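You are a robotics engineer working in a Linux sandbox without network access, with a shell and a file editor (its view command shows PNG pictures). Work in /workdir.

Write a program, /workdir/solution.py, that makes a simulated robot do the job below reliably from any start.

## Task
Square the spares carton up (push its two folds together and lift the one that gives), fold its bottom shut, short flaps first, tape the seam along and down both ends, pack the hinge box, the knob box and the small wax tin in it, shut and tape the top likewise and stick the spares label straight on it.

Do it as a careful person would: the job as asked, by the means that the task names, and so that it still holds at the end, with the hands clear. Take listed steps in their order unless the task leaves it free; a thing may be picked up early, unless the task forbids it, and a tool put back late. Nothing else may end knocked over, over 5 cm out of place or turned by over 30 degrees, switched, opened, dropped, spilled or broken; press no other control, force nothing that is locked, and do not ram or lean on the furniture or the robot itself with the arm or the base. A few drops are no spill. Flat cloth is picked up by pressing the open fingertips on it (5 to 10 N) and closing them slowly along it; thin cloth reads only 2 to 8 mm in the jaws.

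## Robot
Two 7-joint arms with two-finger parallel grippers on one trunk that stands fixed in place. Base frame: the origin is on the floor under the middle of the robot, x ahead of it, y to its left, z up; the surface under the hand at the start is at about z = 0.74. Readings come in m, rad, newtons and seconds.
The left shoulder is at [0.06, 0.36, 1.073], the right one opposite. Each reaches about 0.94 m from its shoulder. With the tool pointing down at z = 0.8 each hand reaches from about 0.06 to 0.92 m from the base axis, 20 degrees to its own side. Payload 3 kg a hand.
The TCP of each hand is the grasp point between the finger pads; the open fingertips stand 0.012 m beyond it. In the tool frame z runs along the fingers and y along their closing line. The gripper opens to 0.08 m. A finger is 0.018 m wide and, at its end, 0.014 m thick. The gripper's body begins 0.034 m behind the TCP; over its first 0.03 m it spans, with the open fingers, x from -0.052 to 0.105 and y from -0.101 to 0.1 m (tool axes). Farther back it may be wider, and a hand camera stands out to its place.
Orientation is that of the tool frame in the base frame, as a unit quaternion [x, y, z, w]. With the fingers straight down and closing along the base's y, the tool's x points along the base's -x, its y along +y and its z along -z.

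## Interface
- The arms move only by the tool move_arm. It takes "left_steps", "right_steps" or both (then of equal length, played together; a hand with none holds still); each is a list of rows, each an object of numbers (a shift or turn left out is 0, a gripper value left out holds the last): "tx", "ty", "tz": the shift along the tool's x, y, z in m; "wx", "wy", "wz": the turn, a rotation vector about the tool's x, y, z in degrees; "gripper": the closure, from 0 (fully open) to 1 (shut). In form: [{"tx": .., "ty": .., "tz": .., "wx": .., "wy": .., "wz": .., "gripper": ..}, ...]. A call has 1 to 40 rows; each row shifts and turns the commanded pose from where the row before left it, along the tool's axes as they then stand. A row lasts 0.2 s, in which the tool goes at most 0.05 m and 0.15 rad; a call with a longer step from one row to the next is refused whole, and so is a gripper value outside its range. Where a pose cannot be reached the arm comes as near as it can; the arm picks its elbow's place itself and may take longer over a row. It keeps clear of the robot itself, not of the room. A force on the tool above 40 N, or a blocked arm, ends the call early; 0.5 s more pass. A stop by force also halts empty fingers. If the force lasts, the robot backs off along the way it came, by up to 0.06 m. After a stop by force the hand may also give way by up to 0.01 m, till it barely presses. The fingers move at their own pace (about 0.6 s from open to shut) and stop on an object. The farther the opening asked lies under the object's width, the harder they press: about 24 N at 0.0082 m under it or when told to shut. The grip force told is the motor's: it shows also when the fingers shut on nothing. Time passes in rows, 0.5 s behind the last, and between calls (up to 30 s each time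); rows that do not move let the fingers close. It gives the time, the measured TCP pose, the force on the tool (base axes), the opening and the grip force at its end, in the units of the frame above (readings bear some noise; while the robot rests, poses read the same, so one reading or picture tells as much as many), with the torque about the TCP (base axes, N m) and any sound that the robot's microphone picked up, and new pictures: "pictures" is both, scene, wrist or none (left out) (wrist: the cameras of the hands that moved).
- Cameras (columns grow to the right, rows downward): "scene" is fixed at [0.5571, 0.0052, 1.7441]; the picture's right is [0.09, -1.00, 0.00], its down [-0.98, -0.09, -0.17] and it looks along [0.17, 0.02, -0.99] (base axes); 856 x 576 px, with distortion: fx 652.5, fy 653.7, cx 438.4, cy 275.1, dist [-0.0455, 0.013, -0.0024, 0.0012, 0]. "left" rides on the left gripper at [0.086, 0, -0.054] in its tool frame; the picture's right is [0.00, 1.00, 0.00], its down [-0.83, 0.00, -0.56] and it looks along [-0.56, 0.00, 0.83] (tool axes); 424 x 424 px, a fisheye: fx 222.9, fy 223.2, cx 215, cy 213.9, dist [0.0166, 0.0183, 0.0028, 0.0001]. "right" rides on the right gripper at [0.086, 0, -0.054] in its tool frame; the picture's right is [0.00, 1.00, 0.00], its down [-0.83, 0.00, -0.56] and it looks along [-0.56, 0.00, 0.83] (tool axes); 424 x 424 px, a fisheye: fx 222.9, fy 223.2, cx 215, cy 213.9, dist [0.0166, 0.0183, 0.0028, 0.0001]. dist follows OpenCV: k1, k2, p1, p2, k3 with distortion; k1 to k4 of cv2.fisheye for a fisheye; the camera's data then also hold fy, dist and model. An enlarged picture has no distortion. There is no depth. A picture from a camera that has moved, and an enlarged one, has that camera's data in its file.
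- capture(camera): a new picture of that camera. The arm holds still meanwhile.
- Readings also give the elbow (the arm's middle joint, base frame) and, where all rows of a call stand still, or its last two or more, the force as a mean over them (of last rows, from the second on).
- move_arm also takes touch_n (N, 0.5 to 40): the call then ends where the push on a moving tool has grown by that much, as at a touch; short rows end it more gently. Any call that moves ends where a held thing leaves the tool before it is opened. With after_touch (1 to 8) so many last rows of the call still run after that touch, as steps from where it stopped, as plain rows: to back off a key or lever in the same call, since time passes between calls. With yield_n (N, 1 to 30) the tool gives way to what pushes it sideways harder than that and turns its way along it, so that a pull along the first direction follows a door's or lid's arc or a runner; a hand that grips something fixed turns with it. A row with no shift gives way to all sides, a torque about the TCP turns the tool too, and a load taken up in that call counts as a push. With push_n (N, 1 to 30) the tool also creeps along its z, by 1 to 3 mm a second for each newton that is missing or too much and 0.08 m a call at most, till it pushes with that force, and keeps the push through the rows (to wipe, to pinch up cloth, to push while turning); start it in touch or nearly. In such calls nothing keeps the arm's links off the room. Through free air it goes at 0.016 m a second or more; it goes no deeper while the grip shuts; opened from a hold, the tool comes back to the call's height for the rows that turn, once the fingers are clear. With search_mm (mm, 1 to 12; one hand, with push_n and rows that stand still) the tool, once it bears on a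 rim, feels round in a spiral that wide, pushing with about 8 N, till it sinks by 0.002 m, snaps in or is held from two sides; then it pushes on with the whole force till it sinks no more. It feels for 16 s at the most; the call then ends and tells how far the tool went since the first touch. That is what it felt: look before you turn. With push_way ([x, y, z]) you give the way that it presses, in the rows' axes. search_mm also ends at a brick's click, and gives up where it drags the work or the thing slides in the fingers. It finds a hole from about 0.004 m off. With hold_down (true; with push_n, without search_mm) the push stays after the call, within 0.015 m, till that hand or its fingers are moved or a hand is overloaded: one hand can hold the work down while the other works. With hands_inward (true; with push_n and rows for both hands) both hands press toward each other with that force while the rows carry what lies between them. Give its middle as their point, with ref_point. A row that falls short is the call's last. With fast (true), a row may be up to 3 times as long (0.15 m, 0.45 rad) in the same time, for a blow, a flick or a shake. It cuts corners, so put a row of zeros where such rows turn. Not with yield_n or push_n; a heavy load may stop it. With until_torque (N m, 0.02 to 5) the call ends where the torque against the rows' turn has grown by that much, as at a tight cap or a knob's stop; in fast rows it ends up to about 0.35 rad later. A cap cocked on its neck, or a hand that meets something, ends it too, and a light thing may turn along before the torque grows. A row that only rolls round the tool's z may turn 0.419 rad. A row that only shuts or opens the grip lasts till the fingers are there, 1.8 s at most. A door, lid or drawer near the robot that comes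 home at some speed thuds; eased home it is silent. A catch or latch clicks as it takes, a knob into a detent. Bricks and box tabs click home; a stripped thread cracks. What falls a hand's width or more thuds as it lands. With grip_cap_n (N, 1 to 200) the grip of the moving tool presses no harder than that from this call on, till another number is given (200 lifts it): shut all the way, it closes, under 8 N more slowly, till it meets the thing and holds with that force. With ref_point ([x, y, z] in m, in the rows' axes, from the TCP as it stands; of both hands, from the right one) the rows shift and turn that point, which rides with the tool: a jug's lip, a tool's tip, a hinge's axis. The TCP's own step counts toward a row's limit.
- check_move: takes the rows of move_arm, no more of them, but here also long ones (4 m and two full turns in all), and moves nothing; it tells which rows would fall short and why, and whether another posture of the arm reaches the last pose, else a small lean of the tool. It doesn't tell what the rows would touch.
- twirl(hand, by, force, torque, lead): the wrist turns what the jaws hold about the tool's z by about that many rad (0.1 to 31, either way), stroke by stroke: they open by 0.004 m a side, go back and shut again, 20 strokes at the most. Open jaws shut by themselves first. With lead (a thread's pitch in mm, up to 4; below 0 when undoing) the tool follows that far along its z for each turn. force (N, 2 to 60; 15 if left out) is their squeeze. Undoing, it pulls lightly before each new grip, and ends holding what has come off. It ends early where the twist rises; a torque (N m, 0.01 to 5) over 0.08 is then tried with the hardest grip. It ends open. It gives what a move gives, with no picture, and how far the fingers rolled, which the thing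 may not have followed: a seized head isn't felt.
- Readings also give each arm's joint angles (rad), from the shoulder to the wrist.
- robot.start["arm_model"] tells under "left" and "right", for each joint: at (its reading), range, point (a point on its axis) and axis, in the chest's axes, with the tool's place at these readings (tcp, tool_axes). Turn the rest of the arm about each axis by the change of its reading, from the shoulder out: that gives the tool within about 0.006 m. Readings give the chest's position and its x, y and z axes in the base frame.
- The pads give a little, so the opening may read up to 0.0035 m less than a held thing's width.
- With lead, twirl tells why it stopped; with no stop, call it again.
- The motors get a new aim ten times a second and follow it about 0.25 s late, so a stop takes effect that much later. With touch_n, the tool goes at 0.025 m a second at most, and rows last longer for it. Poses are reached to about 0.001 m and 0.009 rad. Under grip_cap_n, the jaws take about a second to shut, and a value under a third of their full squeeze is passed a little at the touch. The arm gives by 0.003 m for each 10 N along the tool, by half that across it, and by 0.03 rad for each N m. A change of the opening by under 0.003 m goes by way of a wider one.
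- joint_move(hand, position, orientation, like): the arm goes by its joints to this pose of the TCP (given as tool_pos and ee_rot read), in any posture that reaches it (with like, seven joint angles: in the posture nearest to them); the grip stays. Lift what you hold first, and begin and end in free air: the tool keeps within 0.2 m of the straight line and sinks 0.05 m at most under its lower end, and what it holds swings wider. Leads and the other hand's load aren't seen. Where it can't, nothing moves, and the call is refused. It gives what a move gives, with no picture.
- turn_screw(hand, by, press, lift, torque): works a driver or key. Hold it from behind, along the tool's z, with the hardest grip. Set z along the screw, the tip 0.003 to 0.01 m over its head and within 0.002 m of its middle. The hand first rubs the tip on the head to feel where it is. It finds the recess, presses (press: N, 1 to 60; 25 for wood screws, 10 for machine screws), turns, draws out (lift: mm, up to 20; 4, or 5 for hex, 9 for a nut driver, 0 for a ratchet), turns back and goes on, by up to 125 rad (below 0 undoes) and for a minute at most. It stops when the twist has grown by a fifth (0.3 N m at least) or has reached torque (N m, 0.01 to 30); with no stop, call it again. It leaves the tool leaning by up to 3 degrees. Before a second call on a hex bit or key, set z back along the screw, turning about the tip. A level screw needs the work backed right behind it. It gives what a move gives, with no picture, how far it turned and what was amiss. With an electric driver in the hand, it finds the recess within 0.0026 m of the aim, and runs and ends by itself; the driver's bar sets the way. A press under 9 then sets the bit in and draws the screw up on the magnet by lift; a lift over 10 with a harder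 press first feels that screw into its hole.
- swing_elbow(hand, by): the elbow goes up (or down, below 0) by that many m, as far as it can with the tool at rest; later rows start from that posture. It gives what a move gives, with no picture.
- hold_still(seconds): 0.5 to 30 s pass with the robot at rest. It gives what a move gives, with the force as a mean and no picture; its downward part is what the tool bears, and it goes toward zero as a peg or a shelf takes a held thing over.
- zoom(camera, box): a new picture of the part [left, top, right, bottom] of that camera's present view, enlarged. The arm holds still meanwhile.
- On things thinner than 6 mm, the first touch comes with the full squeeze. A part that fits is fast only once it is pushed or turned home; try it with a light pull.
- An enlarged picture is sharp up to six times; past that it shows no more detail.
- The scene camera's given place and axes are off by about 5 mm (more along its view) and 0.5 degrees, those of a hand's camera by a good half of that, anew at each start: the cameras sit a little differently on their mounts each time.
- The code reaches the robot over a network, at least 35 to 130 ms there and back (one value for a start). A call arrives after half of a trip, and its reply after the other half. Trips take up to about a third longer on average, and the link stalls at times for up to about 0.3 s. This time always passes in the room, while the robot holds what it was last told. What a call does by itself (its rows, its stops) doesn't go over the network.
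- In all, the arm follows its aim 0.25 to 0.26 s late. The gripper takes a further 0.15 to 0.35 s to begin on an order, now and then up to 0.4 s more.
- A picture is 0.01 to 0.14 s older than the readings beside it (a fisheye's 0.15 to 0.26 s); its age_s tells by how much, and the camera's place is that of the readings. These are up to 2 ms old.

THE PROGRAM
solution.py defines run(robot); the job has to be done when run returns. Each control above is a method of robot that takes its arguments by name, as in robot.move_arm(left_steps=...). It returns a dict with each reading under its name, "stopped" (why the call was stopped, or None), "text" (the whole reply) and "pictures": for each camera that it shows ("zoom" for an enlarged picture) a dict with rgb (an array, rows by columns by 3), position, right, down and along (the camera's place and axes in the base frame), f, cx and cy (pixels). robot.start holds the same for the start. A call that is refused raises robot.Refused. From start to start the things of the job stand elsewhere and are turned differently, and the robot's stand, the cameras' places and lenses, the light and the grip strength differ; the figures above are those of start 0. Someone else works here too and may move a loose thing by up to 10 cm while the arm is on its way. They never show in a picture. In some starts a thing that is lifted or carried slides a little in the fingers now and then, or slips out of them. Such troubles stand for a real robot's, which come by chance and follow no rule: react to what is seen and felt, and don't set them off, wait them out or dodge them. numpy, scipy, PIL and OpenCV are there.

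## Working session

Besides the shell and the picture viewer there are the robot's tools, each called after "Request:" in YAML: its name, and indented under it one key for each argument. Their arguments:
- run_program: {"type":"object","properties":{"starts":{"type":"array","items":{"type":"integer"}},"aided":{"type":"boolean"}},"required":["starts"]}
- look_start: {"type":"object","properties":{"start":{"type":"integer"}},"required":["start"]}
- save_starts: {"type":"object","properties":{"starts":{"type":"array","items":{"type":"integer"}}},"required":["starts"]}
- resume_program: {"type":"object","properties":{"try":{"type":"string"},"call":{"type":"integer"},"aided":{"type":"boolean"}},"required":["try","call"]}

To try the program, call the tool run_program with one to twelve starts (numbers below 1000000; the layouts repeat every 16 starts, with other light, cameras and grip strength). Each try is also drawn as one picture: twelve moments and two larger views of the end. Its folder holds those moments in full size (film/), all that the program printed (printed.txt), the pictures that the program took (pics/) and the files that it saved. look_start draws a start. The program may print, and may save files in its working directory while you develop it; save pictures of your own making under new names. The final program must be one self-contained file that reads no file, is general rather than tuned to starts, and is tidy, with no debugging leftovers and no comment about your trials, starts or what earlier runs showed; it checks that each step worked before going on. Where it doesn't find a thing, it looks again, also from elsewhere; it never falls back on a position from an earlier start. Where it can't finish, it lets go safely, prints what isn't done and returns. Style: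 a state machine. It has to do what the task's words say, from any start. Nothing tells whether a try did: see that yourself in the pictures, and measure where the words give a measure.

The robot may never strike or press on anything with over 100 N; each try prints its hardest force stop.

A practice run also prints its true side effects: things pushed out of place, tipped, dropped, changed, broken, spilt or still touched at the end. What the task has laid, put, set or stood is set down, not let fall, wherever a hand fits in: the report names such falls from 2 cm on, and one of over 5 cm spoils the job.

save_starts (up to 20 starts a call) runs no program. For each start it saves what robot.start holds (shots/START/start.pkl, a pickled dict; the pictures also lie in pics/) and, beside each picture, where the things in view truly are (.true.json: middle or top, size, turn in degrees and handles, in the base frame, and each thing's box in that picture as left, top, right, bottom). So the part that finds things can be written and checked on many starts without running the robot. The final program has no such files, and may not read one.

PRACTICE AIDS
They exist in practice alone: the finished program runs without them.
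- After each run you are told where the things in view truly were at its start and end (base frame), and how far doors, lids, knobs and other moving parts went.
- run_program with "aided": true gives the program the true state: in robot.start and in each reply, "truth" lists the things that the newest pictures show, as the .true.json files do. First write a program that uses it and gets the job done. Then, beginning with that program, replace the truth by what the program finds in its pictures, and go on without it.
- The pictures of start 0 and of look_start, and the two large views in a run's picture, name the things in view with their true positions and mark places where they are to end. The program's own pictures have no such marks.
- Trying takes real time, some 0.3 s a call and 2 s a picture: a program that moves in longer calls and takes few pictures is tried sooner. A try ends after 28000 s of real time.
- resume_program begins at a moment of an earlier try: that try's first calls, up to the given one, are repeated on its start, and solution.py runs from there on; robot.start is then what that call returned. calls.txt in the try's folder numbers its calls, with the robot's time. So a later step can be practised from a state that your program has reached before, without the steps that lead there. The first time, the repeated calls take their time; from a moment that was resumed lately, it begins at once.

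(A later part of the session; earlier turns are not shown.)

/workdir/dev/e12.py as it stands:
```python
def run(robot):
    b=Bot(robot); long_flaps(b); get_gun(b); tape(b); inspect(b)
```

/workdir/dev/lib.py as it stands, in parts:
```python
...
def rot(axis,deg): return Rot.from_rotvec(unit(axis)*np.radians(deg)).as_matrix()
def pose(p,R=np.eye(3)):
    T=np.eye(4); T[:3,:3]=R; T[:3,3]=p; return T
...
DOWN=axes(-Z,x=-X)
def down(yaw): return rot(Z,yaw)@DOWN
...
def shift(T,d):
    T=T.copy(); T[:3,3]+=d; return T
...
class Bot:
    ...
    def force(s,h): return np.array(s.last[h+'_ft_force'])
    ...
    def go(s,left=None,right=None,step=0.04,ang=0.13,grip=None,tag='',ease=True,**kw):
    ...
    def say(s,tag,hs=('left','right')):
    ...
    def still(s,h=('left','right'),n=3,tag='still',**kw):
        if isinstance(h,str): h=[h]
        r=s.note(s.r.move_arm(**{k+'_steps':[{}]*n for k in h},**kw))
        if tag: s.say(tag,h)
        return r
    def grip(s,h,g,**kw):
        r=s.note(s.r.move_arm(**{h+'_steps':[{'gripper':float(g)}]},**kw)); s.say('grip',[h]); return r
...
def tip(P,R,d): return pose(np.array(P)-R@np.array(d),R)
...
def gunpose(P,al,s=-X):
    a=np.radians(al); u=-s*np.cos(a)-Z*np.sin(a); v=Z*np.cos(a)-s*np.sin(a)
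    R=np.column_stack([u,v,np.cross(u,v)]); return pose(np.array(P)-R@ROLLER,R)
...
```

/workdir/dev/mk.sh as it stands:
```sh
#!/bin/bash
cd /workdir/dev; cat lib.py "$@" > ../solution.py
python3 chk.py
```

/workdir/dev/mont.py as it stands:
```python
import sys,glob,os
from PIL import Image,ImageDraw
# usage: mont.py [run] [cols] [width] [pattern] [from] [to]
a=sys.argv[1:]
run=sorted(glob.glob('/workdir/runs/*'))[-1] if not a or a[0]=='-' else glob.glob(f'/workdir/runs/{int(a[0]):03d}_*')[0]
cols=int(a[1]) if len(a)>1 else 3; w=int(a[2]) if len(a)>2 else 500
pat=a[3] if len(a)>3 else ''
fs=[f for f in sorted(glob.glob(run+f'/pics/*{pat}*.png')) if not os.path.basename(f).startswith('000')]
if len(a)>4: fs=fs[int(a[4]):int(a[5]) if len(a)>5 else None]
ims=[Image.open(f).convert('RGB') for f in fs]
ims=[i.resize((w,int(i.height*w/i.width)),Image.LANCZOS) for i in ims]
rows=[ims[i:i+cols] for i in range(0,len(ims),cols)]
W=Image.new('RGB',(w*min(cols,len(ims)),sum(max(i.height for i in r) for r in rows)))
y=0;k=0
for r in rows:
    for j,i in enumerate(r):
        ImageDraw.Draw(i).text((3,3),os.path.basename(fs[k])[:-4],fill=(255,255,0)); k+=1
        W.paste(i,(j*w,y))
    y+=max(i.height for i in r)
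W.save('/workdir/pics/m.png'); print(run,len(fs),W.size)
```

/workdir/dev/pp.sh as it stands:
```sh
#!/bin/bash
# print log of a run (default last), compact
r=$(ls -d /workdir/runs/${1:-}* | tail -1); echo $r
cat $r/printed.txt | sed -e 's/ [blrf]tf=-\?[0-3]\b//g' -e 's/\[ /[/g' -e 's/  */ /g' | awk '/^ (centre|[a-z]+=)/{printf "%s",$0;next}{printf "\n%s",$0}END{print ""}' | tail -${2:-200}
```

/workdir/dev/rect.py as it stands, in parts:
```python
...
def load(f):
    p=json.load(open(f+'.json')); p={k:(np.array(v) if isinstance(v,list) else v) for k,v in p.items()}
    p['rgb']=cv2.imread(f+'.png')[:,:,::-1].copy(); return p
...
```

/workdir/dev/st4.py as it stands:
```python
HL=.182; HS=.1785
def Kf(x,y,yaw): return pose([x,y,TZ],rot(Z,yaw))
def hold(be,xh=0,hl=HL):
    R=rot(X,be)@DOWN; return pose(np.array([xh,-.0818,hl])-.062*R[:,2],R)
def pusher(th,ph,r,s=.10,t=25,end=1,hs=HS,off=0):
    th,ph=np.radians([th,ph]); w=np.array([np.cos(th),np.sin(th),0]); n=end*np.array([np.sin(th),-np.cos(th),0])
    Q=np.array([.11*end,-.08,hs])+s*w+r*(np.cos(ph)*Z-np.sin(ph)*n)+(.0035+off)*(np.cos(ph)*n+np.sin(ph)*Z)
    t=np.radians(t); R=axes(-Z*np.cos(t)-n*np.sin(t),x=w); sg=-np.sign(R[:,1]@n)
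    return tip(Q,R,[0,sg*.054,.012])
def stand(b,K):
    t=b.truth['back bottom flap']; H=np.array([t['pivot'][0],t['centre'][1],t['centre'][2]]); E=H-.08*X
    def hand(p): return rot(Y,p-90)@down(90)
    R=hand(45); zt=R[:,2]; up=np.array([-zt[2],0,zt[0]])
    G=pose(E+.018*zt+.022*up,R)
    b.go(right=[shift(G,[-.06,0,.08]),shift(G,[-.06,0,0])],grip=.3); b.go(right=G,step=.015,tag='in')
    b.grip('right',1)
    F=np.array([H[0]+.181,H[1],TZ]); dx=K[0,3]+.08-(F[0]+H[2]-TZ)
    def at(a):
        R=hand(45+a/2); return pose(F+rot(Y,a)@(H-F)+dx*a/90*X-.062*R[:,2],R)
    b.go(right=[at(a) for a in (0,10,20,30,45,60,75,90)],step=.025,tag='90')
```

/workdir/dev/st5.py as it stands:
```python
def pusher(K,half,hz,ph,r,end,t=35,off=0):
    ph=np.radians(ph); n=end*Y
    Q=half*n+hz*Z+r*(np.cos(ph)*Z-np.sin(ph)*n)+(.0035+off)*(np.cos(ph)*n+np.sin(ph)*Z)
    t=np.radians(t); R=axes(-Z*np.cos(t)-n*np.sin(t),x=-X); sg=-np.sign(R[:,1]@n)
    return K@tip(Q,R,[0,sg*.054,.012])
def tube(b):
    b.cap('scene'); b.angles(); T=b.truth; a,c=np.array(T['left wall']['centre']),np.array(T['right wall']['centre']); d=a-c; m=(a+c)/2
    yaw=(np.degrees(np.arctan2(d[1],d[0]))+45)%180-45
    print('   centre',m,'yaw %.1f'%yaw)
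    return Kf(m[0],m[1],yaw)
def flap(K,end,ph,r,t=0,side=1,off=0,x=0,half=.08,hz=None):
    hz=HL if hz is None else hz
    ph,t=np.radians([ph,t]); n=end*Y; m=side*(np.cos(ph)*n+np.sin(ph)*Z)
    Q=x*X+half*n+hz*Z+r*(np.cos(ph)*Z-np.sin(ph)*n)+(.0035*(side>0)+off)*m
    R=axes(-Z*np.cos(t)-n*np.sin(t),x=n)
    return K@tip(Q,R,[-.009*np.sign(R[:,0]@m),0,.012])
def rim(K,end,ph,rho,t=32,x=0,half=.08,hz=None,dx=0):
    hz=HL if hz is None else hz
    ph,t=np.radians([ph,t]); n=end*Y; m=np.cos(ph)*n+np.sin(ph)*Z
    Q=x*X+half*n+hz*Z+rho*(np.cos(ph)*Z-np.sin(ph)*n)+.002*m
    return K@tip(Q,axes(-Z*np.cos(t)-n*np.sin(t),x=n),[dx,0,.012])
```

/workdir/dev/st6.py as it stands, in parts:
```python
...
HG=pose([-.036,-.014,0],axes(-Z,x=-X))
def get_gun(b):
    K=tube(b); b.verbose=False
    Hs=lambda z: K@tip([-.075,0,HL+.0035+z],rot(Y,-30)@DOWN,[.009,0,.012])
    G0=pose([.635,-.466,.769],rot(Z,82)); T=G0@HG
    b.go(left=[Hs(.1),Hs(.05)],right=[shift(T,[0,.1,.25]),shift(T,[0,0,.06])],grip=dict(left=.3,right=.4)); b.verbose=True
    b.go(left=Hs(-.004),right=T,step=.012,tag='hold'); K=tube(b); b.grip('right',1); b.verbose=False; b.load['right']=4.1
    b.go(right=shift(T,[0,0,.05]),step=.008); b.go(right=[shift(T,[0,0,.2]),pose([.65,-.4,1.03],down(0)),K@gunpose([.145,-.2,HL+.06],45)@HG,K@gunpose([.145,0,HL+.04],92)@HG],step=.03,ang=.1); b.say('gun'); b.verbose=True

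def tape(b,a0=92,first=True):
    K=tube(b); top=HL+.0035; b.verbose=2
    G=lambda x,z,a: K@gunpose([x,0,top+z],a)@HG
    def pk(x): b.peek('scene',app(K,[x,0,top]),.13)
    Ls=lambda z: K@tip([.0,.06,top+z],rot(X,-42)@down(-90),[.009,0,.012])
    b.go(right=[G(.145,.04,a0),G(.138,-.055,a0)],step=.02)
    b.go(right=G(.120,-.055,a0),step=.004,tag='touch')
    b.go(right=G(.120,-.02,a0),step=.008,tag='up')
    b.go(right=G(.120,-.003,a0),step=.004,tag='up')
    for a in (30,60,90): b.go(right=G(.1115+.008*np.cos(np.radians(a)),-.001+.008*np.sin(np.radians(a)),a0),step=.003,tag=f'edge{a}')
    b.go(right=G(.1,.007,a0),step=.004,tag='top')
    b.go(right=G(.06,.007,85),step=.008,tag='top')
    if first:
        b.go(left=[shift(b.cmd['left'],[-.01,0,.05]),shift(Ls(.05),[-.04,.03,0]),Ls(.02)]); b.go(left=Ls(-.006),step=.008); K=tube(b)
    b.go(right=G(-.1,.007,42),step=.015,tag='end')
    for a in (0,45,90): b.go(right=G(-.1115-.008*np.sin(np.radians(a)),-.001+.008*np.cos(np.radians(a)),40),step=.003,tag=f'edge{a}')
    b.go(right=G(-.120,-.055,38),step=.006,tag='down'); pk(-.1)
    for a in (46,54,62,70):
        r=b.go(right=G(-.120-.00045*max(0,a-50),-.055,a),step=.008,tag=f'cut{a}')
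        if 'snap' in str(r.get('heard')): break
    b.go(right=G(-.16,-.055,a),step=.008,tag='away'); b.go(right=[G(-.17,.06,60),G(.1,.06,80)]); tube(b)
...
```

Request:
resume_program:
  try: "018_start3"
  call: 59
  aided: true

```text
start 3: the program ran to its end; ended at 205 s after 61 calls; force stops 2, the hardest at 42 N; side effects: sp gun is still touched; picture: runs/024_start3/film.png
truly, at the start (base frame, m): hinge box middle [0.779, 0.282, 0.755], turned 172.0 degrees; spares carton inside top [0.655, 0.0, 0.823], turned -90.0 degrees; knob box middle [0.597, 0.29, 0.758], turned -70.0 degrees; small wax tin middle [0.757, 0.182, 0.757], turned 26.0 degrees; spares label middle [0.815, -0.4, 0.815], turned -90.0 degrees; spares carton back bottom flap middle [0.609, -0.16, 0.751], turned to 0.0 degrees (shut 90.0, open 0.0); spares carton left bottom flap middle [0.613, 0.03, 0.748], turned to 0.0 degrees (shut 90.0, open 0.0); red tape gun middle [0.635, -0.466, 0.769], turned 82.0 degrees; spares carton back wall middle [0.7, -0.16, 0.751], turned to 178.0 degrees (shut 90.0, open 0.0); spares carton front bottom flap middle [0.609, 0.0, 0.742], turned to 0.0 degrees (shut 90.0, open 0.0); spares carton left wall middle [0.7, 0.03, 0.748], turned to 2.0 degrees (shut 90.0, open 0.0); spares carton back top flap middle [0.791, -0.16, 0.751], turned to 0.0 degrees (shut 90.0, open 0.0); label feeder middle [0.841, -0.4, 0.777], turned -90.0 degrees
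truly, at the end (base frame, m): spares carton middle [0.765, -0.073, 0.871], turned 5.0 degrees; hinge box middle [0.779, 0.282, 0.755], turned 172.0 degrees; spares carton inside top [0.757, 0.009, 0.916], turned 5.0 degrees; knob box middle [0.597, 0.29, 0.758], turned -70.0 degrees; small wax tin middle [0.754, 0.195, 0.757], turned 25.0 degrees; spares label middle [0.815, -0.4, 0.815], turned -90.0 degrees; red tape gun middle [0.641, -0.224, 1.061], turned 77.0 degrees; spares carton left wall middle [0.646, -0.001, 0.871], turned to 89.7 degrees (shut 90.0, open 0.0); spares carton left bottom flap middle [0.686, 0.002, 0.927], turned to 77.8 degrees (shut 90.0, open 0.0); spares carton back bottom flap middle [0.751, 0.081, 0.961], turned to 13.4 degrees (shut 90.0, open 0.0); spares carton left top flap middle [0.646, -0.002, 0.784], turned to -0.9 degrees (shut 90.0, open 0.0); spares carton back wall middle [0.75, 0.09, 0.871], turned to 90.3 degrees (shut 90.0, open 0.0); spares carton front bottom flap middle [0.764, -0.065, 0.962], turned to 11.3 degrees (shut 90.0, open 0.0); spares carton back top flap middle [0.751, 0.086, 0.78], turned to 5.9 degrees (shut 90.0, open 0.0); spares carton right bottom flap middle [0.829, 0.015, 0.925], turned to 79.7 degrees (shut 90.0, open 0.0); spares carton front top flap middle [0.765, -0.072, 0.78], turned to 1.0 degrees (shut 90.0, open 0.0)
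truly, parts that move: spares carton back bottom flap turns from 90 (shut) to 0 (open) degrees: 0 at the start, -61.9 to 91.2 on the way, 13.4 at the end; spares carton left bottom flap turns from 90 (shut) to 0 (open) degrees: 0 at the start, 0 to 121.5 on the way, 77.8 at the end; spares carton back wall turns from 90 (shut) to 0 (open) degrees: 178 at the start, 87.7 to 178 on the way, 90.3 at the end; spares carton front bottom flap turns from 90 (shut) to 0 (open) degrees: 0 at the start, -9.2 to 90 on the way, 11.3 at the end; spares carton left wall turns from 90 (shut) to 0 (open) degrees: 2 at the start, 2 to 92.3 on the way, 89.7 at the end; spares carton back top flap turns from 90 (shut) to 0 (open) degrees: 0 at the start, 0 to 18.3 on the way, 5.9 at the end; spares carton right bottom flap turns from 90 (shut) to 0 (open) degrees: 68.4 at the start, 68.3 to 98.9 on the way, 79.7 at the end; spares carton right wall turns from 90 (shut) to 0 (open) degrees: 87.1 at the start, 86.4 to 92.3 on the way, 89.7 at the end

    bbf=90 btf=2 bw=92 fbf=46 ftf=4 lbf=90 ltf=-1 lw=88 rbf=90 rtf=1 rw=88
   centre [0.5895 0.012  0.871 ] yaw -12.9
[173] end l:[0.644 0.028 0.939] e[ 1. -3. 4.] 0.3d F[-0.7 -1.5 4.6] w55.8 r:[0.387 0.061 1.08 ] e[0. 3. 2.] 0.5d F[ 0.3 0.3 -3.8] w22.0
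[176] edge0 l:[0.644 0.028 0.939] e[ 1. -3. 4.] 0.2d F[-0.5 -0.7 5.6] w55.8 r:[0.371 0.062 1.074] e[-0. -0. 0.] 0.2d F[ 0.4 0.6 -5. ] w22.0
[177] edge45 l:[0.644 0.028 0.939] e[ 1. -3. 4.] 0.2d F[-0.5 -0.9 5.3] w55.8 r:[0.366 0.064 1.071] e[-0. 0. -0.] 0.9d F[ 0.5 0.1 -0.6] w22.0
[178] edge90 l:[0.644 0.028 0.939] e[ 1. -2. 4.] 0.2d F[-0.7 -0.8 5.8] w55.8 r:[0.364 0.064 1.069] e[1. 1. 3.] 2.1d F[-0.3 -0.1 3.9] w22.0
[181] down l:[0.644 0.03 0.938] e[ 2. -1. 4.] 0.4d F[2.4 0. 3.1] w55.7 r:[0.354 0.067 1.016] e[-4. 2. 9.] 5.4d F[-12.9 0.9 19.2] w26.7
  RESYNC right [ 0.81 -0.07 -0.01  2.7   2.54  1.14 -0.72]
[183] cut46 l:[0.643 0.029 0.937] e[ 0. -2. 2.] 0.4d F[ 0.7 -0.6 -0.2] w56.1 r:[0.382 0.062 1.022] e[ 4. 1. -0.] 1.8d F[-7.4 0.1 22.2] w31.2
[185] cut54 l:[0.643 0.029 0.937] e[ 0. -2. 3.] 0.4d F[-0.5 0. -0.1] w56.1 r:[0.401 0.057 1.035] e[4. 1. 0.] 2.7d F[-10.8 0.1 24.8] w32.7
[186] cut62 l:[0.647 0.031 0.938] e[4. 0. 3.] 0.6d F[-2.7 1.2 3.8] w55.5 r:[0.418 0.053 1.048] e[1. 1. 4.] 8.0d F[-1.1 -1.4 8.3] w31.4 STOP row 5 (right hand): the force on the tool passed its limit at 41
  RESYNC right [ 0.74 -0.06 -0.06  2.59  2.39  1.1  -0.22]
[188] cut70 l:[0.648 0.032 0.938] e[ 1. 1. -0.] 0.6d F[ 0.6 -1.8 2.5] w55.9 r:[0.433 0.051 1.064] e[-4. 4. 15.] 10.7d F[-1. -0.5 8.6] w31.4 STOP row 5 (right hand): the force on the tool passed its limit at 42
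  RESYNC right [ 0.72 -0.08 -0.07  2.55  2.33  1.05 -0.07]
[190] away l:[0.647 0.033 0.938] e[-0. 1. 0.] 0.3d F[-1.4 -0.6 1.9] w55.6 r:[0.41 0.053 1.06 ] e[ 3. -0. 11.] 5.8d F[ 1.7 -5.3 29.1] w35.8
  RESYNC right [ 0.74 -0.11 -0.04  2.6   2.39  1.05 -0.02]
[193] l:[0.652 0.034 0.939] e[5. 2. 2.] 1.2d F[12.1 -2. 1.9] w55.3 r:[ 0.698 -0.005 1.107] e[ 6. 6. -59.] 13.1d F[-16.2 1.7 3.4] w34.9
  RESYNC right [ 0.51  0.43 -0.26  1.81  1.96  1.28  0.93]
    bbf=81 btf=17 bw=88 fbf=57 ftf=1 lbf=90 ltf=-1 lw=92 rbf=89 rtf=1 rw=92
   centre [0.6975 0.049  0.871 ] yaw 4.6
    bbf=81 btf=17 bw=88 fbf=57 ftf=1 lbf=90 ltf=-1 lw=92 rbf=89 rtf=1 rw=92
   centre [0.6985 0.049  0.871 ] yaw 4.6
[196] l:[0.648 0.083 1.038] e[-0. 1. 1.] 0.2d F[0.2 0.3 0.9] w56.0 r:[ 0.615 -0.259 1.106] e[-2. -3. -1.] 4.2d F[ 0.6 0.7 -3. ] w22.0
  RESYNC right [ 0.22  0.16 -0.44  2.2   1.63  1.63  0.78]
```

```bash
cd /workdir/dev; ./pp.sh | cut -c1-230 | sed -n '8,28p'; python3 mont.py - 4 450 '' -5
```

```text
[119] l:[0.639 0.02 0.984] e[-1. 0. 2.] 0.2d F[-1.2 2.2 3.4] w40.0
[121] l:[0.639 -0.008 0.963] e[-0. -1. 3.] 0.2d F[0.7 -1.3 7.3] w40.0 r:[0.641 -0.057 0.962] e[2. 0. 2.] 0.8d F[2. 0.8 4.2] w39.8
[123] l:[0.638 -0.006 0.94 ] e[-1. -2. 3.] 0.2d F[-2. -3. 5.4] w40.1 r:[0.64 -0.059 0.939] e[0. 2. 1.] 0.8d F[-1.8 2.1 5.1] w39.7
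[125] l:[0.639 0.05 1.027] e[-1. 1. -3.] 0.4d F[-0.7 1.3 -0.3] w39.9 r:[0.638 -0.113 1.029] e[-0. 1. -1.] 0.6d F[0.5 0.3 0.6] w40.1 bbf=43 bw=91 fbf=44 lbf=87 lw=89 rbf=87 rw=89 centre [0.64 -0.0435 0.871 ] yaw -0.8
[132] hold l:[0.567 -0.045 0.944] e[1. -2. 7.] 0.6d F[0.9 0.8 10. ] w55.5 r:[0.644 -0.504 0.769] e[1. -1. 0.] 0.3d F[0.8 -0.1 -0.2] w48.1 bbf=86 bw=91 fbf=82 lbf=89 lw=89 rbf=90 rw=89 centre [0.639 -0.0305 0.871 ] yaw -3.3
[134] grip r:[0.644 -0.505 0.77 ] e[0. -1. 0.] 0.4d F[1.6 0.3 0.5] w21.8
[146] gun l:[0.567 -0.044 0.943] e[1. -2. 6.] 0.4d F[-0.8 -0.7 7.8] w55.8 r:[0.826 -0.042 1.138] e[0. -1. -0.] 0.2d F[-0.6 0.1 -3.6] w21.8 bbf=87 bw=91 fbf=83 lbf=90 lw=89 rbf=90 rw=89 centre [0.639 -0.0305 0.871 ] yaw -3.3
[148] l:[0.567 -0.044 0.943] e[1. -2. 6.] 0.5d F[-0.7 -0.3 9. ] w55.8 r:[0.817 -0.042 1.045] e[-2. -1. -1.] 0.1d F[-1. -0.1 -3.7] w21.8
[150] touch l:[0.567 -0.044 0.943] e[1. -2. 6.] 0.4d F[-0.1 -0.2 8.2] w55.8 r:[0.803 -0.04 1.047] e[2. 0. 0.] 0.3d F[1.6 0.4 -2.9] w21.8
[152] up l:[0.567 -0.044 0.943] e[1. -2. 6.] 0.4d F[-1.9 -0.5 8.6] w55.8 r:[0.802 -0.04 1.082] e[1. -1. 1.] 0.4d F[1.3 -0.5 -4.1] w21.8
[154] up l:[0.567 -0.044 0.943] e[0. -2. 6.] 0.4d F[-0.4 0.9 8. ] w55.8 r:[0.802 -0.04 1.098] e[1. 0. -0.] 0.5d F[2. 0.3 -4.9] w21.8
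[155] edge30 l:[0.567 -0.044 0.943] e[0. -2. 6.] 0.4d F[-1.6 -0.2 8.1] w55.8 r:[0.8 -0.038 1.104] e[1. 1. -0.] 0.1d F[1.5 -0.2 -1.8] w21.8
[157] edge60 l:[0.567 -0.044 0.943] e[0. -2. 6.] 0.4d F[-0.5 -0.8 7.6] w56.1 r:[0.797 -0.039 1.107] e[0. 1. 0.] 0.3d F[1.9 1.1 -4.3] w21.8
[158] edge90 l:[0.567 -0.044 0.943] e[0. -2. 6.] 0.4d F[-1.7 0. 8.7] w56.1 r:[0.793 -0.039 1.108] e[1. 1. -0.] 0.8d F[3. -1. -4.2] w21.8
[160] top l:[0.566 -0.045 0.942] e[-1. -3. 6.] 0.3d F[-4.4 -0.4 7.1] w56.1 r:[0.783 -0.038 1.109] e[2. 0. 1.] 1.8d F[7.2 0.4 -3.5] w22.5
[162] top l:[0.565 -0.046 0.942] e[-2. -3. 6.] 0.4d F[-4.8 0.2 7.9] w56.1 r:[0.721 -0.034 1.114] e[1. 1. 2.] 2.5d F[9.3 1.7 -3.2] w25.6
[166] l:[0.644 0.03 0.963] e[2. -1. 3.] 0.3d F[-1.4 1.8 1.8] w55.9 r:[0.718 -0.035 1.113] e[-1. 1. 1.] 0.2d F[1.3 -1.1 -2.5] w22.0
[168] l:[0.643 0.028 0.938] e[1. -3. 4.] 0.3d F[-2.7 0.9 6.1] w56.2 r:[0.718 -0.034 1.113] e[-1. 1. 1.] 0.1d F[0.8 -0.3 -2.1] w22.0 bbf=90 bw=92 fbf=46 ftf=4 lbf=90 lw=88 rbf=90 rw=88 centre [0.5895 0.012 0.871 ] yaw -12.9
[173] end l:[0.644 0.028 0.939] e[1. -3. 4.] 0.3d F[-0.7 -1.5 4.6] w55.8 r:[0.387 0.061 1.08 ] e[0. 3. 2.] 0.5d F[0.3 0.3 -3.8] w22.0
[176] edge0 l:[0.644 0.028 0.939] e[1. -3. 4.] 0.2d F[-0.5 -0.7 5.6] w55.8 r:[0.371 0.062 1.074] e[-0. -0. 0.] 0.2d F[0.4 0.6 -5. ] w22.0
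[177] edge45 l:[0.644 0.028 0.939] e[1. -3. 4.] 0.2d F[-0.5 -0.9 5.3] w55.8 r:[0.366 0.064 1.071] e[-0. 0. -0.] 0.9d F[0.5 0.1 -0.6] w22.0
/workdir/runs/024_start3 5 (1800, 900)
```

View /workdir/pics/m.png

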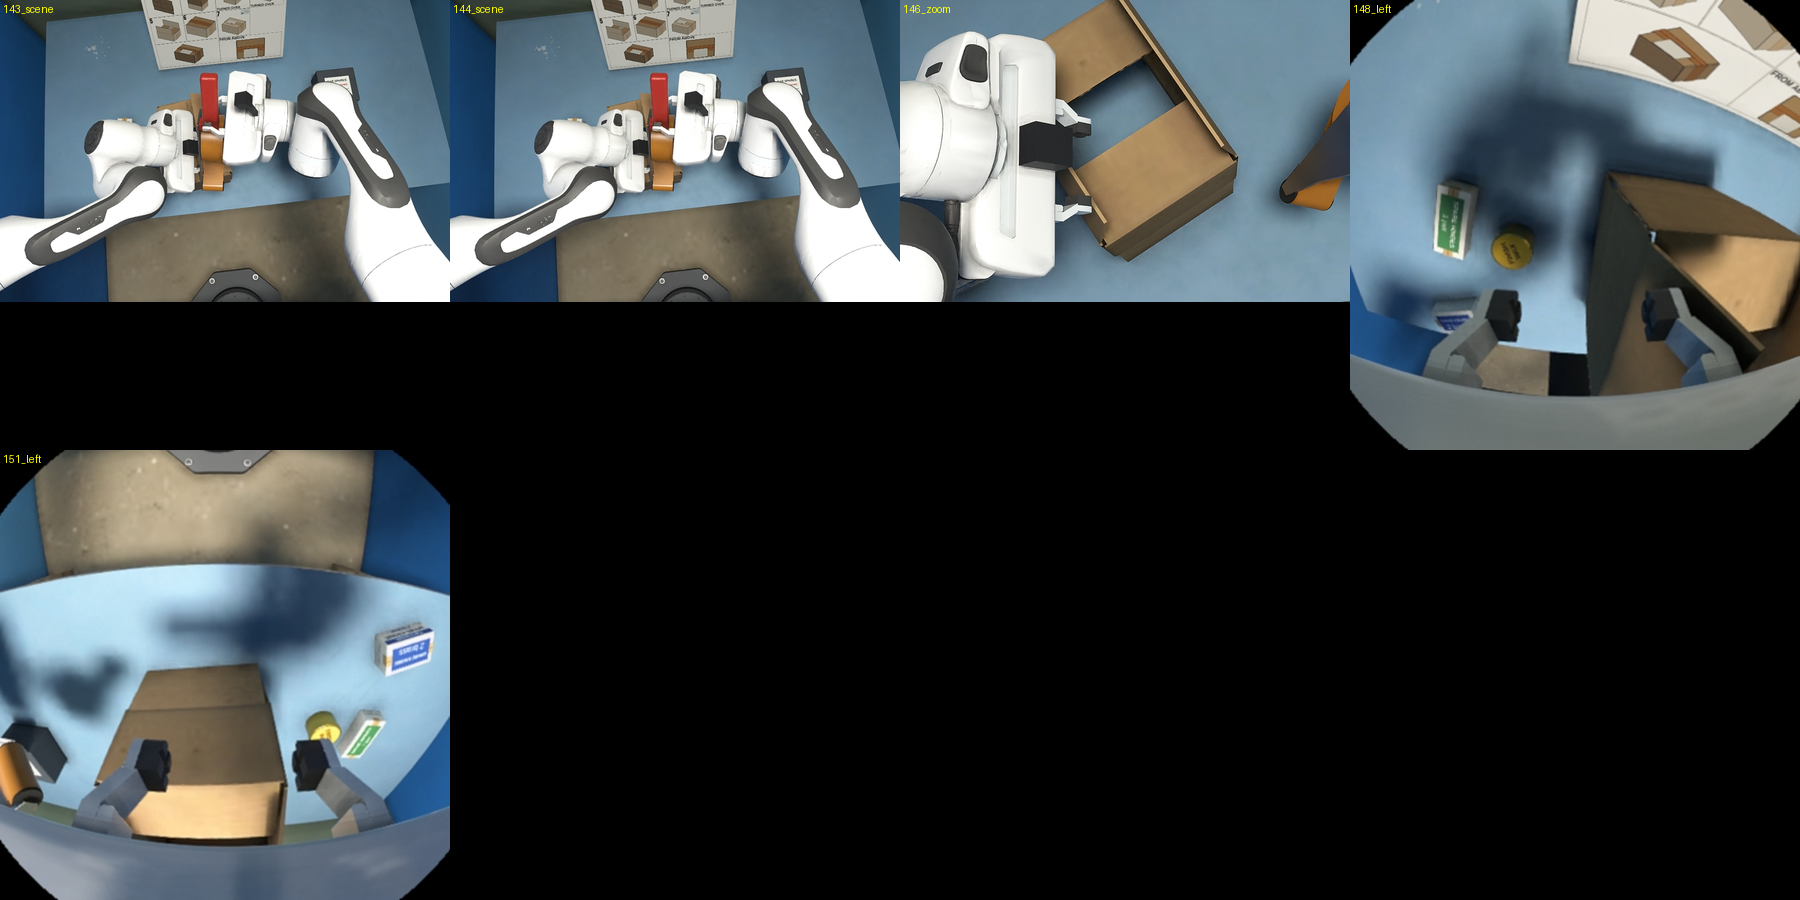

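```bash
cd /workdir/dev
python3 - <<'EOF'
s=open('st6.py').read()
s=s.replace('-.014','-.017')
a=s.index('def get_gun'); e=s.index('def tape')
s=s[:a]+'''def press(b,h,T,F):
    b.go(**{h:T},step=.008); b.still(h,2,tag='')
    b.go(**{h:shift(b.cmd[h],[0,0,np.clip((b.force(h)[2]-F)*.00045,-.006,.006)])},step=.008,tag='press')
def straddle(b,K):
    Hs=lambda z: K@tip([-.035,0,HL+.0035+z],rot(Y,-20)@DOWN,[.009,0,.012]); r=.066
    w=lambda p: 1-2*(.08-r*np.sin(np.radians(p))+.0035*np.cos(np.radians(p)))/.08
    b.verbose=False; b.go(left=[Hs(.11),Hs(.065)],grip=w(42)); b.verbose=True
    for p in (44,54,66,80):
        b.go(left=Hs(r*np.cos(np.radians(p))-.002),grip=w(p),step=.004,ease=False,tag=str(p))
    press(b,'left',Hs(-.007),17); tube(b)
def get_gun(b):
    K=tube(b); b.verbose=False
    G0=pose([.635,-.466,.769],rot(Z,82)); T=G0@HG
    b.go(right=[shift(T,[0,.1,.25]),shift(T,[0,0,.06])],grip=.4); straddle(b,K)
    b.go(right=T,step=.012,tag='hold'); b.grip('right',1); b.verbose=False; b.load['right']=4.1
    b.go(right=shift(T,[0,0,.05]),step=.008); b.go(right=[shift(T,[0,0,.2]),pose([.65,-.4,1.03],down(0)),K@gunpose([.145,-.2,HL+.06],45)@HG,K@gunpose([.145,0,HL+.04],92)@HG],step=.03,ang=.1); b.say('gun'); b.verbose=True
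'''+s[e:]
s=s.replace("    b.go(right=G(.120,-.055,a0),step=.004,tag='touch')\n","    r=b.go(right=G(.120,-.055,a0),step=.004,tag='touch')\n    if 'rip' not in str(r.get('heard')): print('NO RIP'); return\n")
s=s.replace("b.go(left=Ls(-.006),step=.008); K=tube(b)","press(b,'left',Ls(-.006),14); K=tube(b)")
open('st6.py','w').write(s)
EOF
./mk.sh st4.py st5.py st6.py e12.py
```

```text
(no output)
```

Request:
resume_program:
  try: "018_start3"
  call: 59
  aided: true

```text
start 3: the program ran to its end; ended at 217 s after 70 calls; force stops 1, the hardest at 43 N; side effects: sp gun is still touched; picture: runs/025_start3/film.png
truly, at the start (base frame, m): hinge box middle [0.779, 0.282, 0.755], turned 172.0 degrees; spares carton inside top [0.655, 0.0, 0.823], turned -90.0 degrees; knob box middle [0.597, 0.29, 0.758], turned -70.0 degrees; small wax tin middle [0.757, 0.182, 0.757], turned 26.0 degrees; spares label middle [0.815, -0.4, 0.815], turned -90.0 degrees; spares carton back bottom flap middle [0.609, -0.16, 0.751], turned to 0.0 degrees (shut 90.0, open 0.0); spares carton left bottom flap middle [0.613, 0.03, 0.748], turned to 0.0 degrees (shut 90.0, open 0.0); red tape gun middle [0.635, -0.466, 0.769], turned 82.0 degrees; spares carton back wall middle [0.7, -0.16, 0.751], turned to 178.0 degrees (shut 90.0, open 0.0); spares carton front bottom flap middle [0.609, 0.0, 0.742], turned to 0.0 degrees (shut 90.0, open 0.0); spares carton left wall middle [0.7, 0.03, 0.748], turned to 2.0 degrees (shut 90.0, open 0.0); spares carton back top flap middle [0.791, -0.16, 0.751], turned to 0.0 degrees (shut 90.0, open 0.0); label feeder middle [0.841, -0.4, 0.777], turned -90.0 degrees
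truly, at the end (base frame, m): spares carton middle [0.648, -0.125, 0.871], turned 1.0 degrees; hinge box middle [0.779, 0.282, 0.755], turned 172.0 degrees; spares carton inside top [0.647, -0.043, 0.916], turned 1.0 degrees; knob box middle [0.597, 0.29, 0.758], turned -70.0 degrees; small wax tin middle [0.757, 0.182, 0.757], turned 26.0 degrees; spares label middle [0.815, -0.4, 0.815], turned -90.0 degrees; red tape gun middle [0.685, -0.303, 1.133], turned -7.0 degrees; spares carton left bottom flap middle [0.576, -0.044, 0.918], turned to 89.9 degrees (shut 90.0, open 0.0); spares carton left wall middle [0.535, -0.045, 0.871], turned to 89.6 degrees (shut 90.0, open 0.0); spares carton front bottom flap middle [0.647, -0.084, 0.922], turned to 90.2 degrees (shut 90.0, open 0.0); spares carton back bottom flap middle [0.647, -0.002, 0.922], turned to 90.2 degrees (shut 90.0, open 0.0); spares carton left top flap middle [0.535, -0.045, 0.784], turned to -1.2 degrees (shut 90.0, open 0.0); spares carton back wall middle [0.647, 0.039, 0.871], turned to 90.4 degrees (shut 90.0, open 0.0); spares carton right bottom flap middle [0.718, -0.042, 0.918], turned to 89.9 degrees (shut 90.0, open 0.0); spares carton front top flap middle [0.648, -0.124, 0.78], turned to 1.1 degrees (shut 90.0, open 0.0); spares carton right wall middle [0.759, -0.041, 0.871], turned to 89.6 degrees (shut 90.0, open 0.0)
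truly, parts that move: spares carton back bottom flap turns from 90 (shut) to 0 (open) degrees: 0 at the start, -61.9 to 90.3 on the way, 90.2 at the end; spares carton left bottom flap turns from 90 (shut) to 0 (open) degrees: 0 at the start, 0 to 90 on the way, 89.9 at the end; spares carton back wall turns from 90 (shut) to 0 (open) degrees: 178 at the start, 90.4 to 178 on the way, 90.4 at the end; spares carton front bottom flap turns from 90 (shut) to 0 (open) degrees: 0 at the start, -9.2 to 90.3 on the way, 90.2 at the end; spares carton left wall turns from 90 (shut) to 0 (open) degrees: 2 at the start, 2 to 89.6 on the way, 89.6 at the end; spares carton back top flap turns from 90 (shut) to 0 (open) degrees: 0 at the start, 0 to 3.6 on the way, 1.3 at the end; spares carton right bottom flap turns from 90 (shut) to 0 (open) degrees: 68.4 at the start, 68.3 to 90 on the way, 89.9 at the end; spares carton right wall turns from 90 (shut) to 0 (open) degrees: 87.1 at the start, 86.4 to 89.6 on the way, 89.6 at the end
=rip
[175] top l:[ 0.61 -0.046 0.938] e[ 0. -1. 8.] 0.3d F[-0.8 0.5 15.3] w30.9 r:[ 0.716 -0.049 1.113] e[-1. -0. 1.] 0.7d F[ 0.2 -0.7 -1.1] w21.8 heard=rip
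[179] l:[0.641 0.014 0.96 ] e[ 0. -1. -1.] 0.5d F[ 0.1 0.8 -0.2] w31.1 r:[ 0.716 -0.049 1.113] e[-0. -1. 1.] 0.6d F[-0.9 0.6 0.3] w21.8 heard=rip
[180] l:[0.64 0.015 0.939] e[-1. 0. 4.] 0.2d F[-4.4 -0.7 12.5] w31.1 r:[ 0.716 -0.049 1.113] e[-1. -1. 1.] 0.5d F[ 0.1 1.1 -0.2] w21.8
[182] press l:[0.64 0.015 0.939] e[-1. 0. 5.] 0.4d F[-1.9 0.6 14.4] w31.1 r:[ 0.716 -0.049 1.113] e[-1. -1. 1.] 0.5d F[ 0. -0.4 -1.7] w21.8
    bbf=90 btf=1 bw=90 fbf=90 ftf=1 lbf=90 ltf=-1 lw=90 rbf=90 rtf=1 rw=90
   centre [ 0.639 -0.046  0.871] yaw -1.0
[187] end l:[0.64 0.015 0.939] e[-1. 0. 5.] 0.3d F[-1.9 -0.6 15.4] w31.1 r:[ 0.43 -0.044 1.077] e[ 0. -2. 2.] 0.4d F[-0.1 0. -2.1] w21.8 heard=rip, rip, rip, rip
[189] edge0 l:[0.64 0.015 0.939] e[-1. 0. 5.] 0.3d F[-1.6 0.8 14. ] w31.1 r:[ 0.412 -0.043 1.073] e[-1. -1. 1.] 0.9d F[-0.3 0.4 -4.2] w21.8
[191] edge45 l:[0.64 0.015 0.939] e[-1. 0. 5.] 0.3d F[-1.5 -0.3 14.1] w31.1 r:[ 0.407 -0.043 1.07 ] e[-1. -1. 1.] 0.3d F[-0.5 -0.5 -3.9] w21.8
[192] edge90 l:[0.64 0.015 0.939] e[-1. 0. 5.] 0.3d F[-1.5 0.8 15.2] w31.1 r:[ 0.405 -0.041 1.065] e[-0. 0. 1.] 0.7d F[-2.6 -0.3 1.1] w21.8 heard=rip
[194] down l:[0.644 0.017 0.939] e[4. 2. 5.] 0.7d F[1.2 0.3 2.5] w30.8 r:[ 0.399 -0.039 1.051] e[-1. 3. 45.] 1.9d F[ 0.5 0.1 -3.9] w22.0 STOP row 6 (right hand): the force on the tool passed its limit at 43
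  RESYNC right [ 0.57 -0.16 -0.2   2.71  1.88  1.35 -0.39]
[196] cut46 l:[0.644 0.016 0.939] e[ 0. -0. 0.] 0.0d F[-0.8 -0.7 3.8] w30.9 r:[ 0.419 -0.042 1.023] e[-1. 1. 3.] 0.4d F[-0.8 -1.4 -4.1] w22.0
[198] cut54 l:[0.644 0.016 0.939] e[ 0. -0. 0.] 0.2d F[-0.6 0. 4.3] w30.9 r:[ 0.439 -0.041 1.035] e[-1. 2. 2.] 0.3d F[ 0.6 -0.8 -3.9] w22.0
[199] cut62 l:[0.644 0.016 0.939] e[ 0. -0. 0.] 0.0d F[-0.8 -1.7 4.5] w31.2 r:[ 0.461 -0.044 1.041] e[ 1. -1. -1.] 0.2d F[ 0.2 0.3 -4.2] w22.0 heard=snap
[201] away l:[0.644 0.016 0.939] e[ 0. -0. 0.] 0.0d F[-1.3 -0.3 4.5] w31.2 r:[ 0.424 -0.043 1.042] e[-1. -1. -0.] 0.2d F[ 0.1 -0.2 -4.2] w22.0
[204] l:[0.644 0.017 0.939] e[-0. 0. 0.] 0.2d F[ 0. -0.3 4. ] w31.2 r:[ 0.74 -0.047 1.167] e[-1. 1. 1.] 0.1d F[ 0.6 -0.3 -4. ] w21.9
    bbf=90 btf=1 bw=90 fbf=90 ftf=1 lbf=90 ltf=-1 lw=90 rbf=90 rtf=1 rw=90
   centre [ 0.647 -0.043  0.871] yaw 1.0
    bbf=90 btf=1 bw=90 fbf=90 ftf=1 lbf=90 ltf=-1 lw=90 rbf=90 rtf=1 rw=90
   centre [ 0.647 -0.043  0.871] yaw 1.0
```

```bash
cd /workdir/dev; ./pp.sh | cut -c1-230 | sed -n '11,32p'; python3 mont.py - 4 450 '' -4
```

```text
[125] l:[0.638 0.049 1.028] e[-2. 1. -2.] 0.4d F[-0.7 -0.2 -0.1] w39.9 r:[0.638 -0.114 1.029] e[0. 1. -1.] 0.5d F[0.8 0.6 0.2] w40.2 bbf=43 bw=91 fbf=44 lbf=87 lw=89 rbf=87 rw=89 centre [0.64 -0.045 0.871] yaw -1.0
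[134] 44 l:[0.608 -0.044 0.986] e[-1. 0. 1.] 0.2d F[0.7 -0.7 1.1] w73.0
[136] 54 l:[0.608 -0.045 0.977] e[-1. -0. 0.] 0.2d F[0.3 -1.4 2.1] w57.4
[137] 66 l:[0.609 -0.044 0.967] e[0. 0. 2.] 0.3d F[0.1 0.1 4.4] w42.1
[139] 80 l:[0.61 -0.044 0.953] e[1. 1. 4.] 0.4d F[-0.3 -0.1 6.5] w30.8
[140] l:[0.61 -0.044 0.938] e[0. 0. 5.] 0.4d F[0.9 0.2 10. ] w30.5
[142] press l:[0.61 -0.045 0.938] e[0. -1. 8.] 0.3d F[-0.9 1. 15.6] w30.5 bbf=90 bw=90 fbf=90 lbf=90 lw=90 rbf=90 rw=90 centre [0.6395 -0.047 0.871 ] yaw -1.0
[144] hold r:[0.649 -0.502 0.767] e[2. 2. -2.] 0.0d F[-0.4 -0.6 0. ] w48.3
[146] grip r:[0.648 -0.502 0.767] e[1. 2. -2.] 0.1d F[-1. 0.3 0. ] w21.8
[159] gun l:[0.61 -0.046 0.938] e[0. -1. 8.] 0.3d F[0.2 1.2 15.8] w30.9 r:[0.825 -0.05 1.141] e[1. -1. 3.] 0.5d F[-0.6 0.1 -4.6] w21.8 bbf=90 bw=90 fbf=90 lbf=90 lw=90 rbf=90 rw=90 centre [0.6395 -0.047 0.871 ] yaw -1.0
[161] l:[0.61 -0.046 0.938] e[0. -1. 8.] 0.3d F[0. -1. 14.6] w30.9 r:[0.816 -0.05 1.044] e[-0. -0. -2.] 0.5d F[-0.9 -0.4 -3.7] w21.8
[163] touch l:[0.61 -0.046 0.938] e[0. -1. 8.] 0.3d F[-0.4 0.5 14.4] w30.9 r:[0.799 -0.052 1.048] e[1. -2. 2.] 1.4d F[4. 0.9 -5. ] w21.8 heard=rip
[165] up l:[0.61 -0.046 0.938] e[0. -1. 8.] 0.3d F[-1.8 1. 16.5] w30.9 r:[0.799 -0.052 1.083] e[-0. -3. 1.] 1.6d F[5.3 0. -4.5] w21.8 heard=rip
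[166] up l:[0.61 -0.046 0.938] e[0. -1. 8.] 0.3d F[-0.5 -0.1 15.4] w30.9 r:[0.799 -0.051 1.099] e[0. -1. 1.] 0.9d F[3.3 -0.2 -2.4] w21.8
[168] edge30 l:[0.61 -0.046 0.938] e[0. -1. 8.] 0.3d F[0. 1.1 14.7] w30.9 r:[0.797 -0.051 1.104] e[-0. -1. -0.] 0.4d F[0.2 -0.2 -3.6] w21.8
[169] edge60 l:[0.61 -0.046 0.938] e[0. -1. 8.] 0.3d F[0.2 1.3 16.3] w30.9 r:[0.794 -0.048 1.107] e[0. 1. 0.] 0.4d F[-0.2 -0.2 -4.4] w21.8
[171] edge90 l:[0.61 -0.046 0.938] e[0. -1. 8.] 0.3d F[0. 0.4 15.1] w30.9 r:[0.79 -0.051 1.108] e[-0. -1. 0.] 0.4d F[-0.2 -0.6 -4.5] w21.8
[172] top l:[0.61 -0.046 0.938] e[0. -1. 8.] 0.3d F[0.6 0.5 15.1] w30.9 r:[0.778 -0.049 1.11 ] e[-1. 0. 1.] 0.5d F[1.8 -0.1 2.4] w21.8 heard=rip
[175] top l:[0.61 -0.046 0.938] e[0. -1. 8.] 0.3d F[-0.8 0.5 15.3] w30.9 r:[0.716 -0.049 1.113] e[-1. -0. 1.] 0.7d F[0.2 -0.7 -1.1] w21.8 heard=rip
[179] l:[0.641 0.014 0.96 ] e[0. -1. -1.] 0.5d F[0.1 0.8 -0.2] w31.1 r:[0.716 -0.049 1.113] e[-0. -1. 1.] 0.6d F[-0.9 0.6 0.3] w21.8 heard=rip
[180] l:[0.64 0.015 0.939] e[-1. 0. 4.] 0.2d F[-4.4 -0.7 12.5] w31.1 r:[0.716 -0.049 1.113] e[-1. -1. 1.] 0.5d F[0.1 1.1 -0.2] w21.8
[182] press l:[0.64 0.015 0.939] e[-1. 0. 5.] 0.4d F[-1.9 0.6 14.4] w31.1 r:[0.716 -0.049 1.113] e[-1. -1. 1.] 0.5d F[0. -0.4 -1.7] w21.8 bbf=90 bw=90 fbf=90 lbf=90 lw=90 rbf=90 rw=90 centre [0.639 -0.046 0.871] yaw -1.0
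/workdir/runs/025_start3 4 (1800, 450)
```

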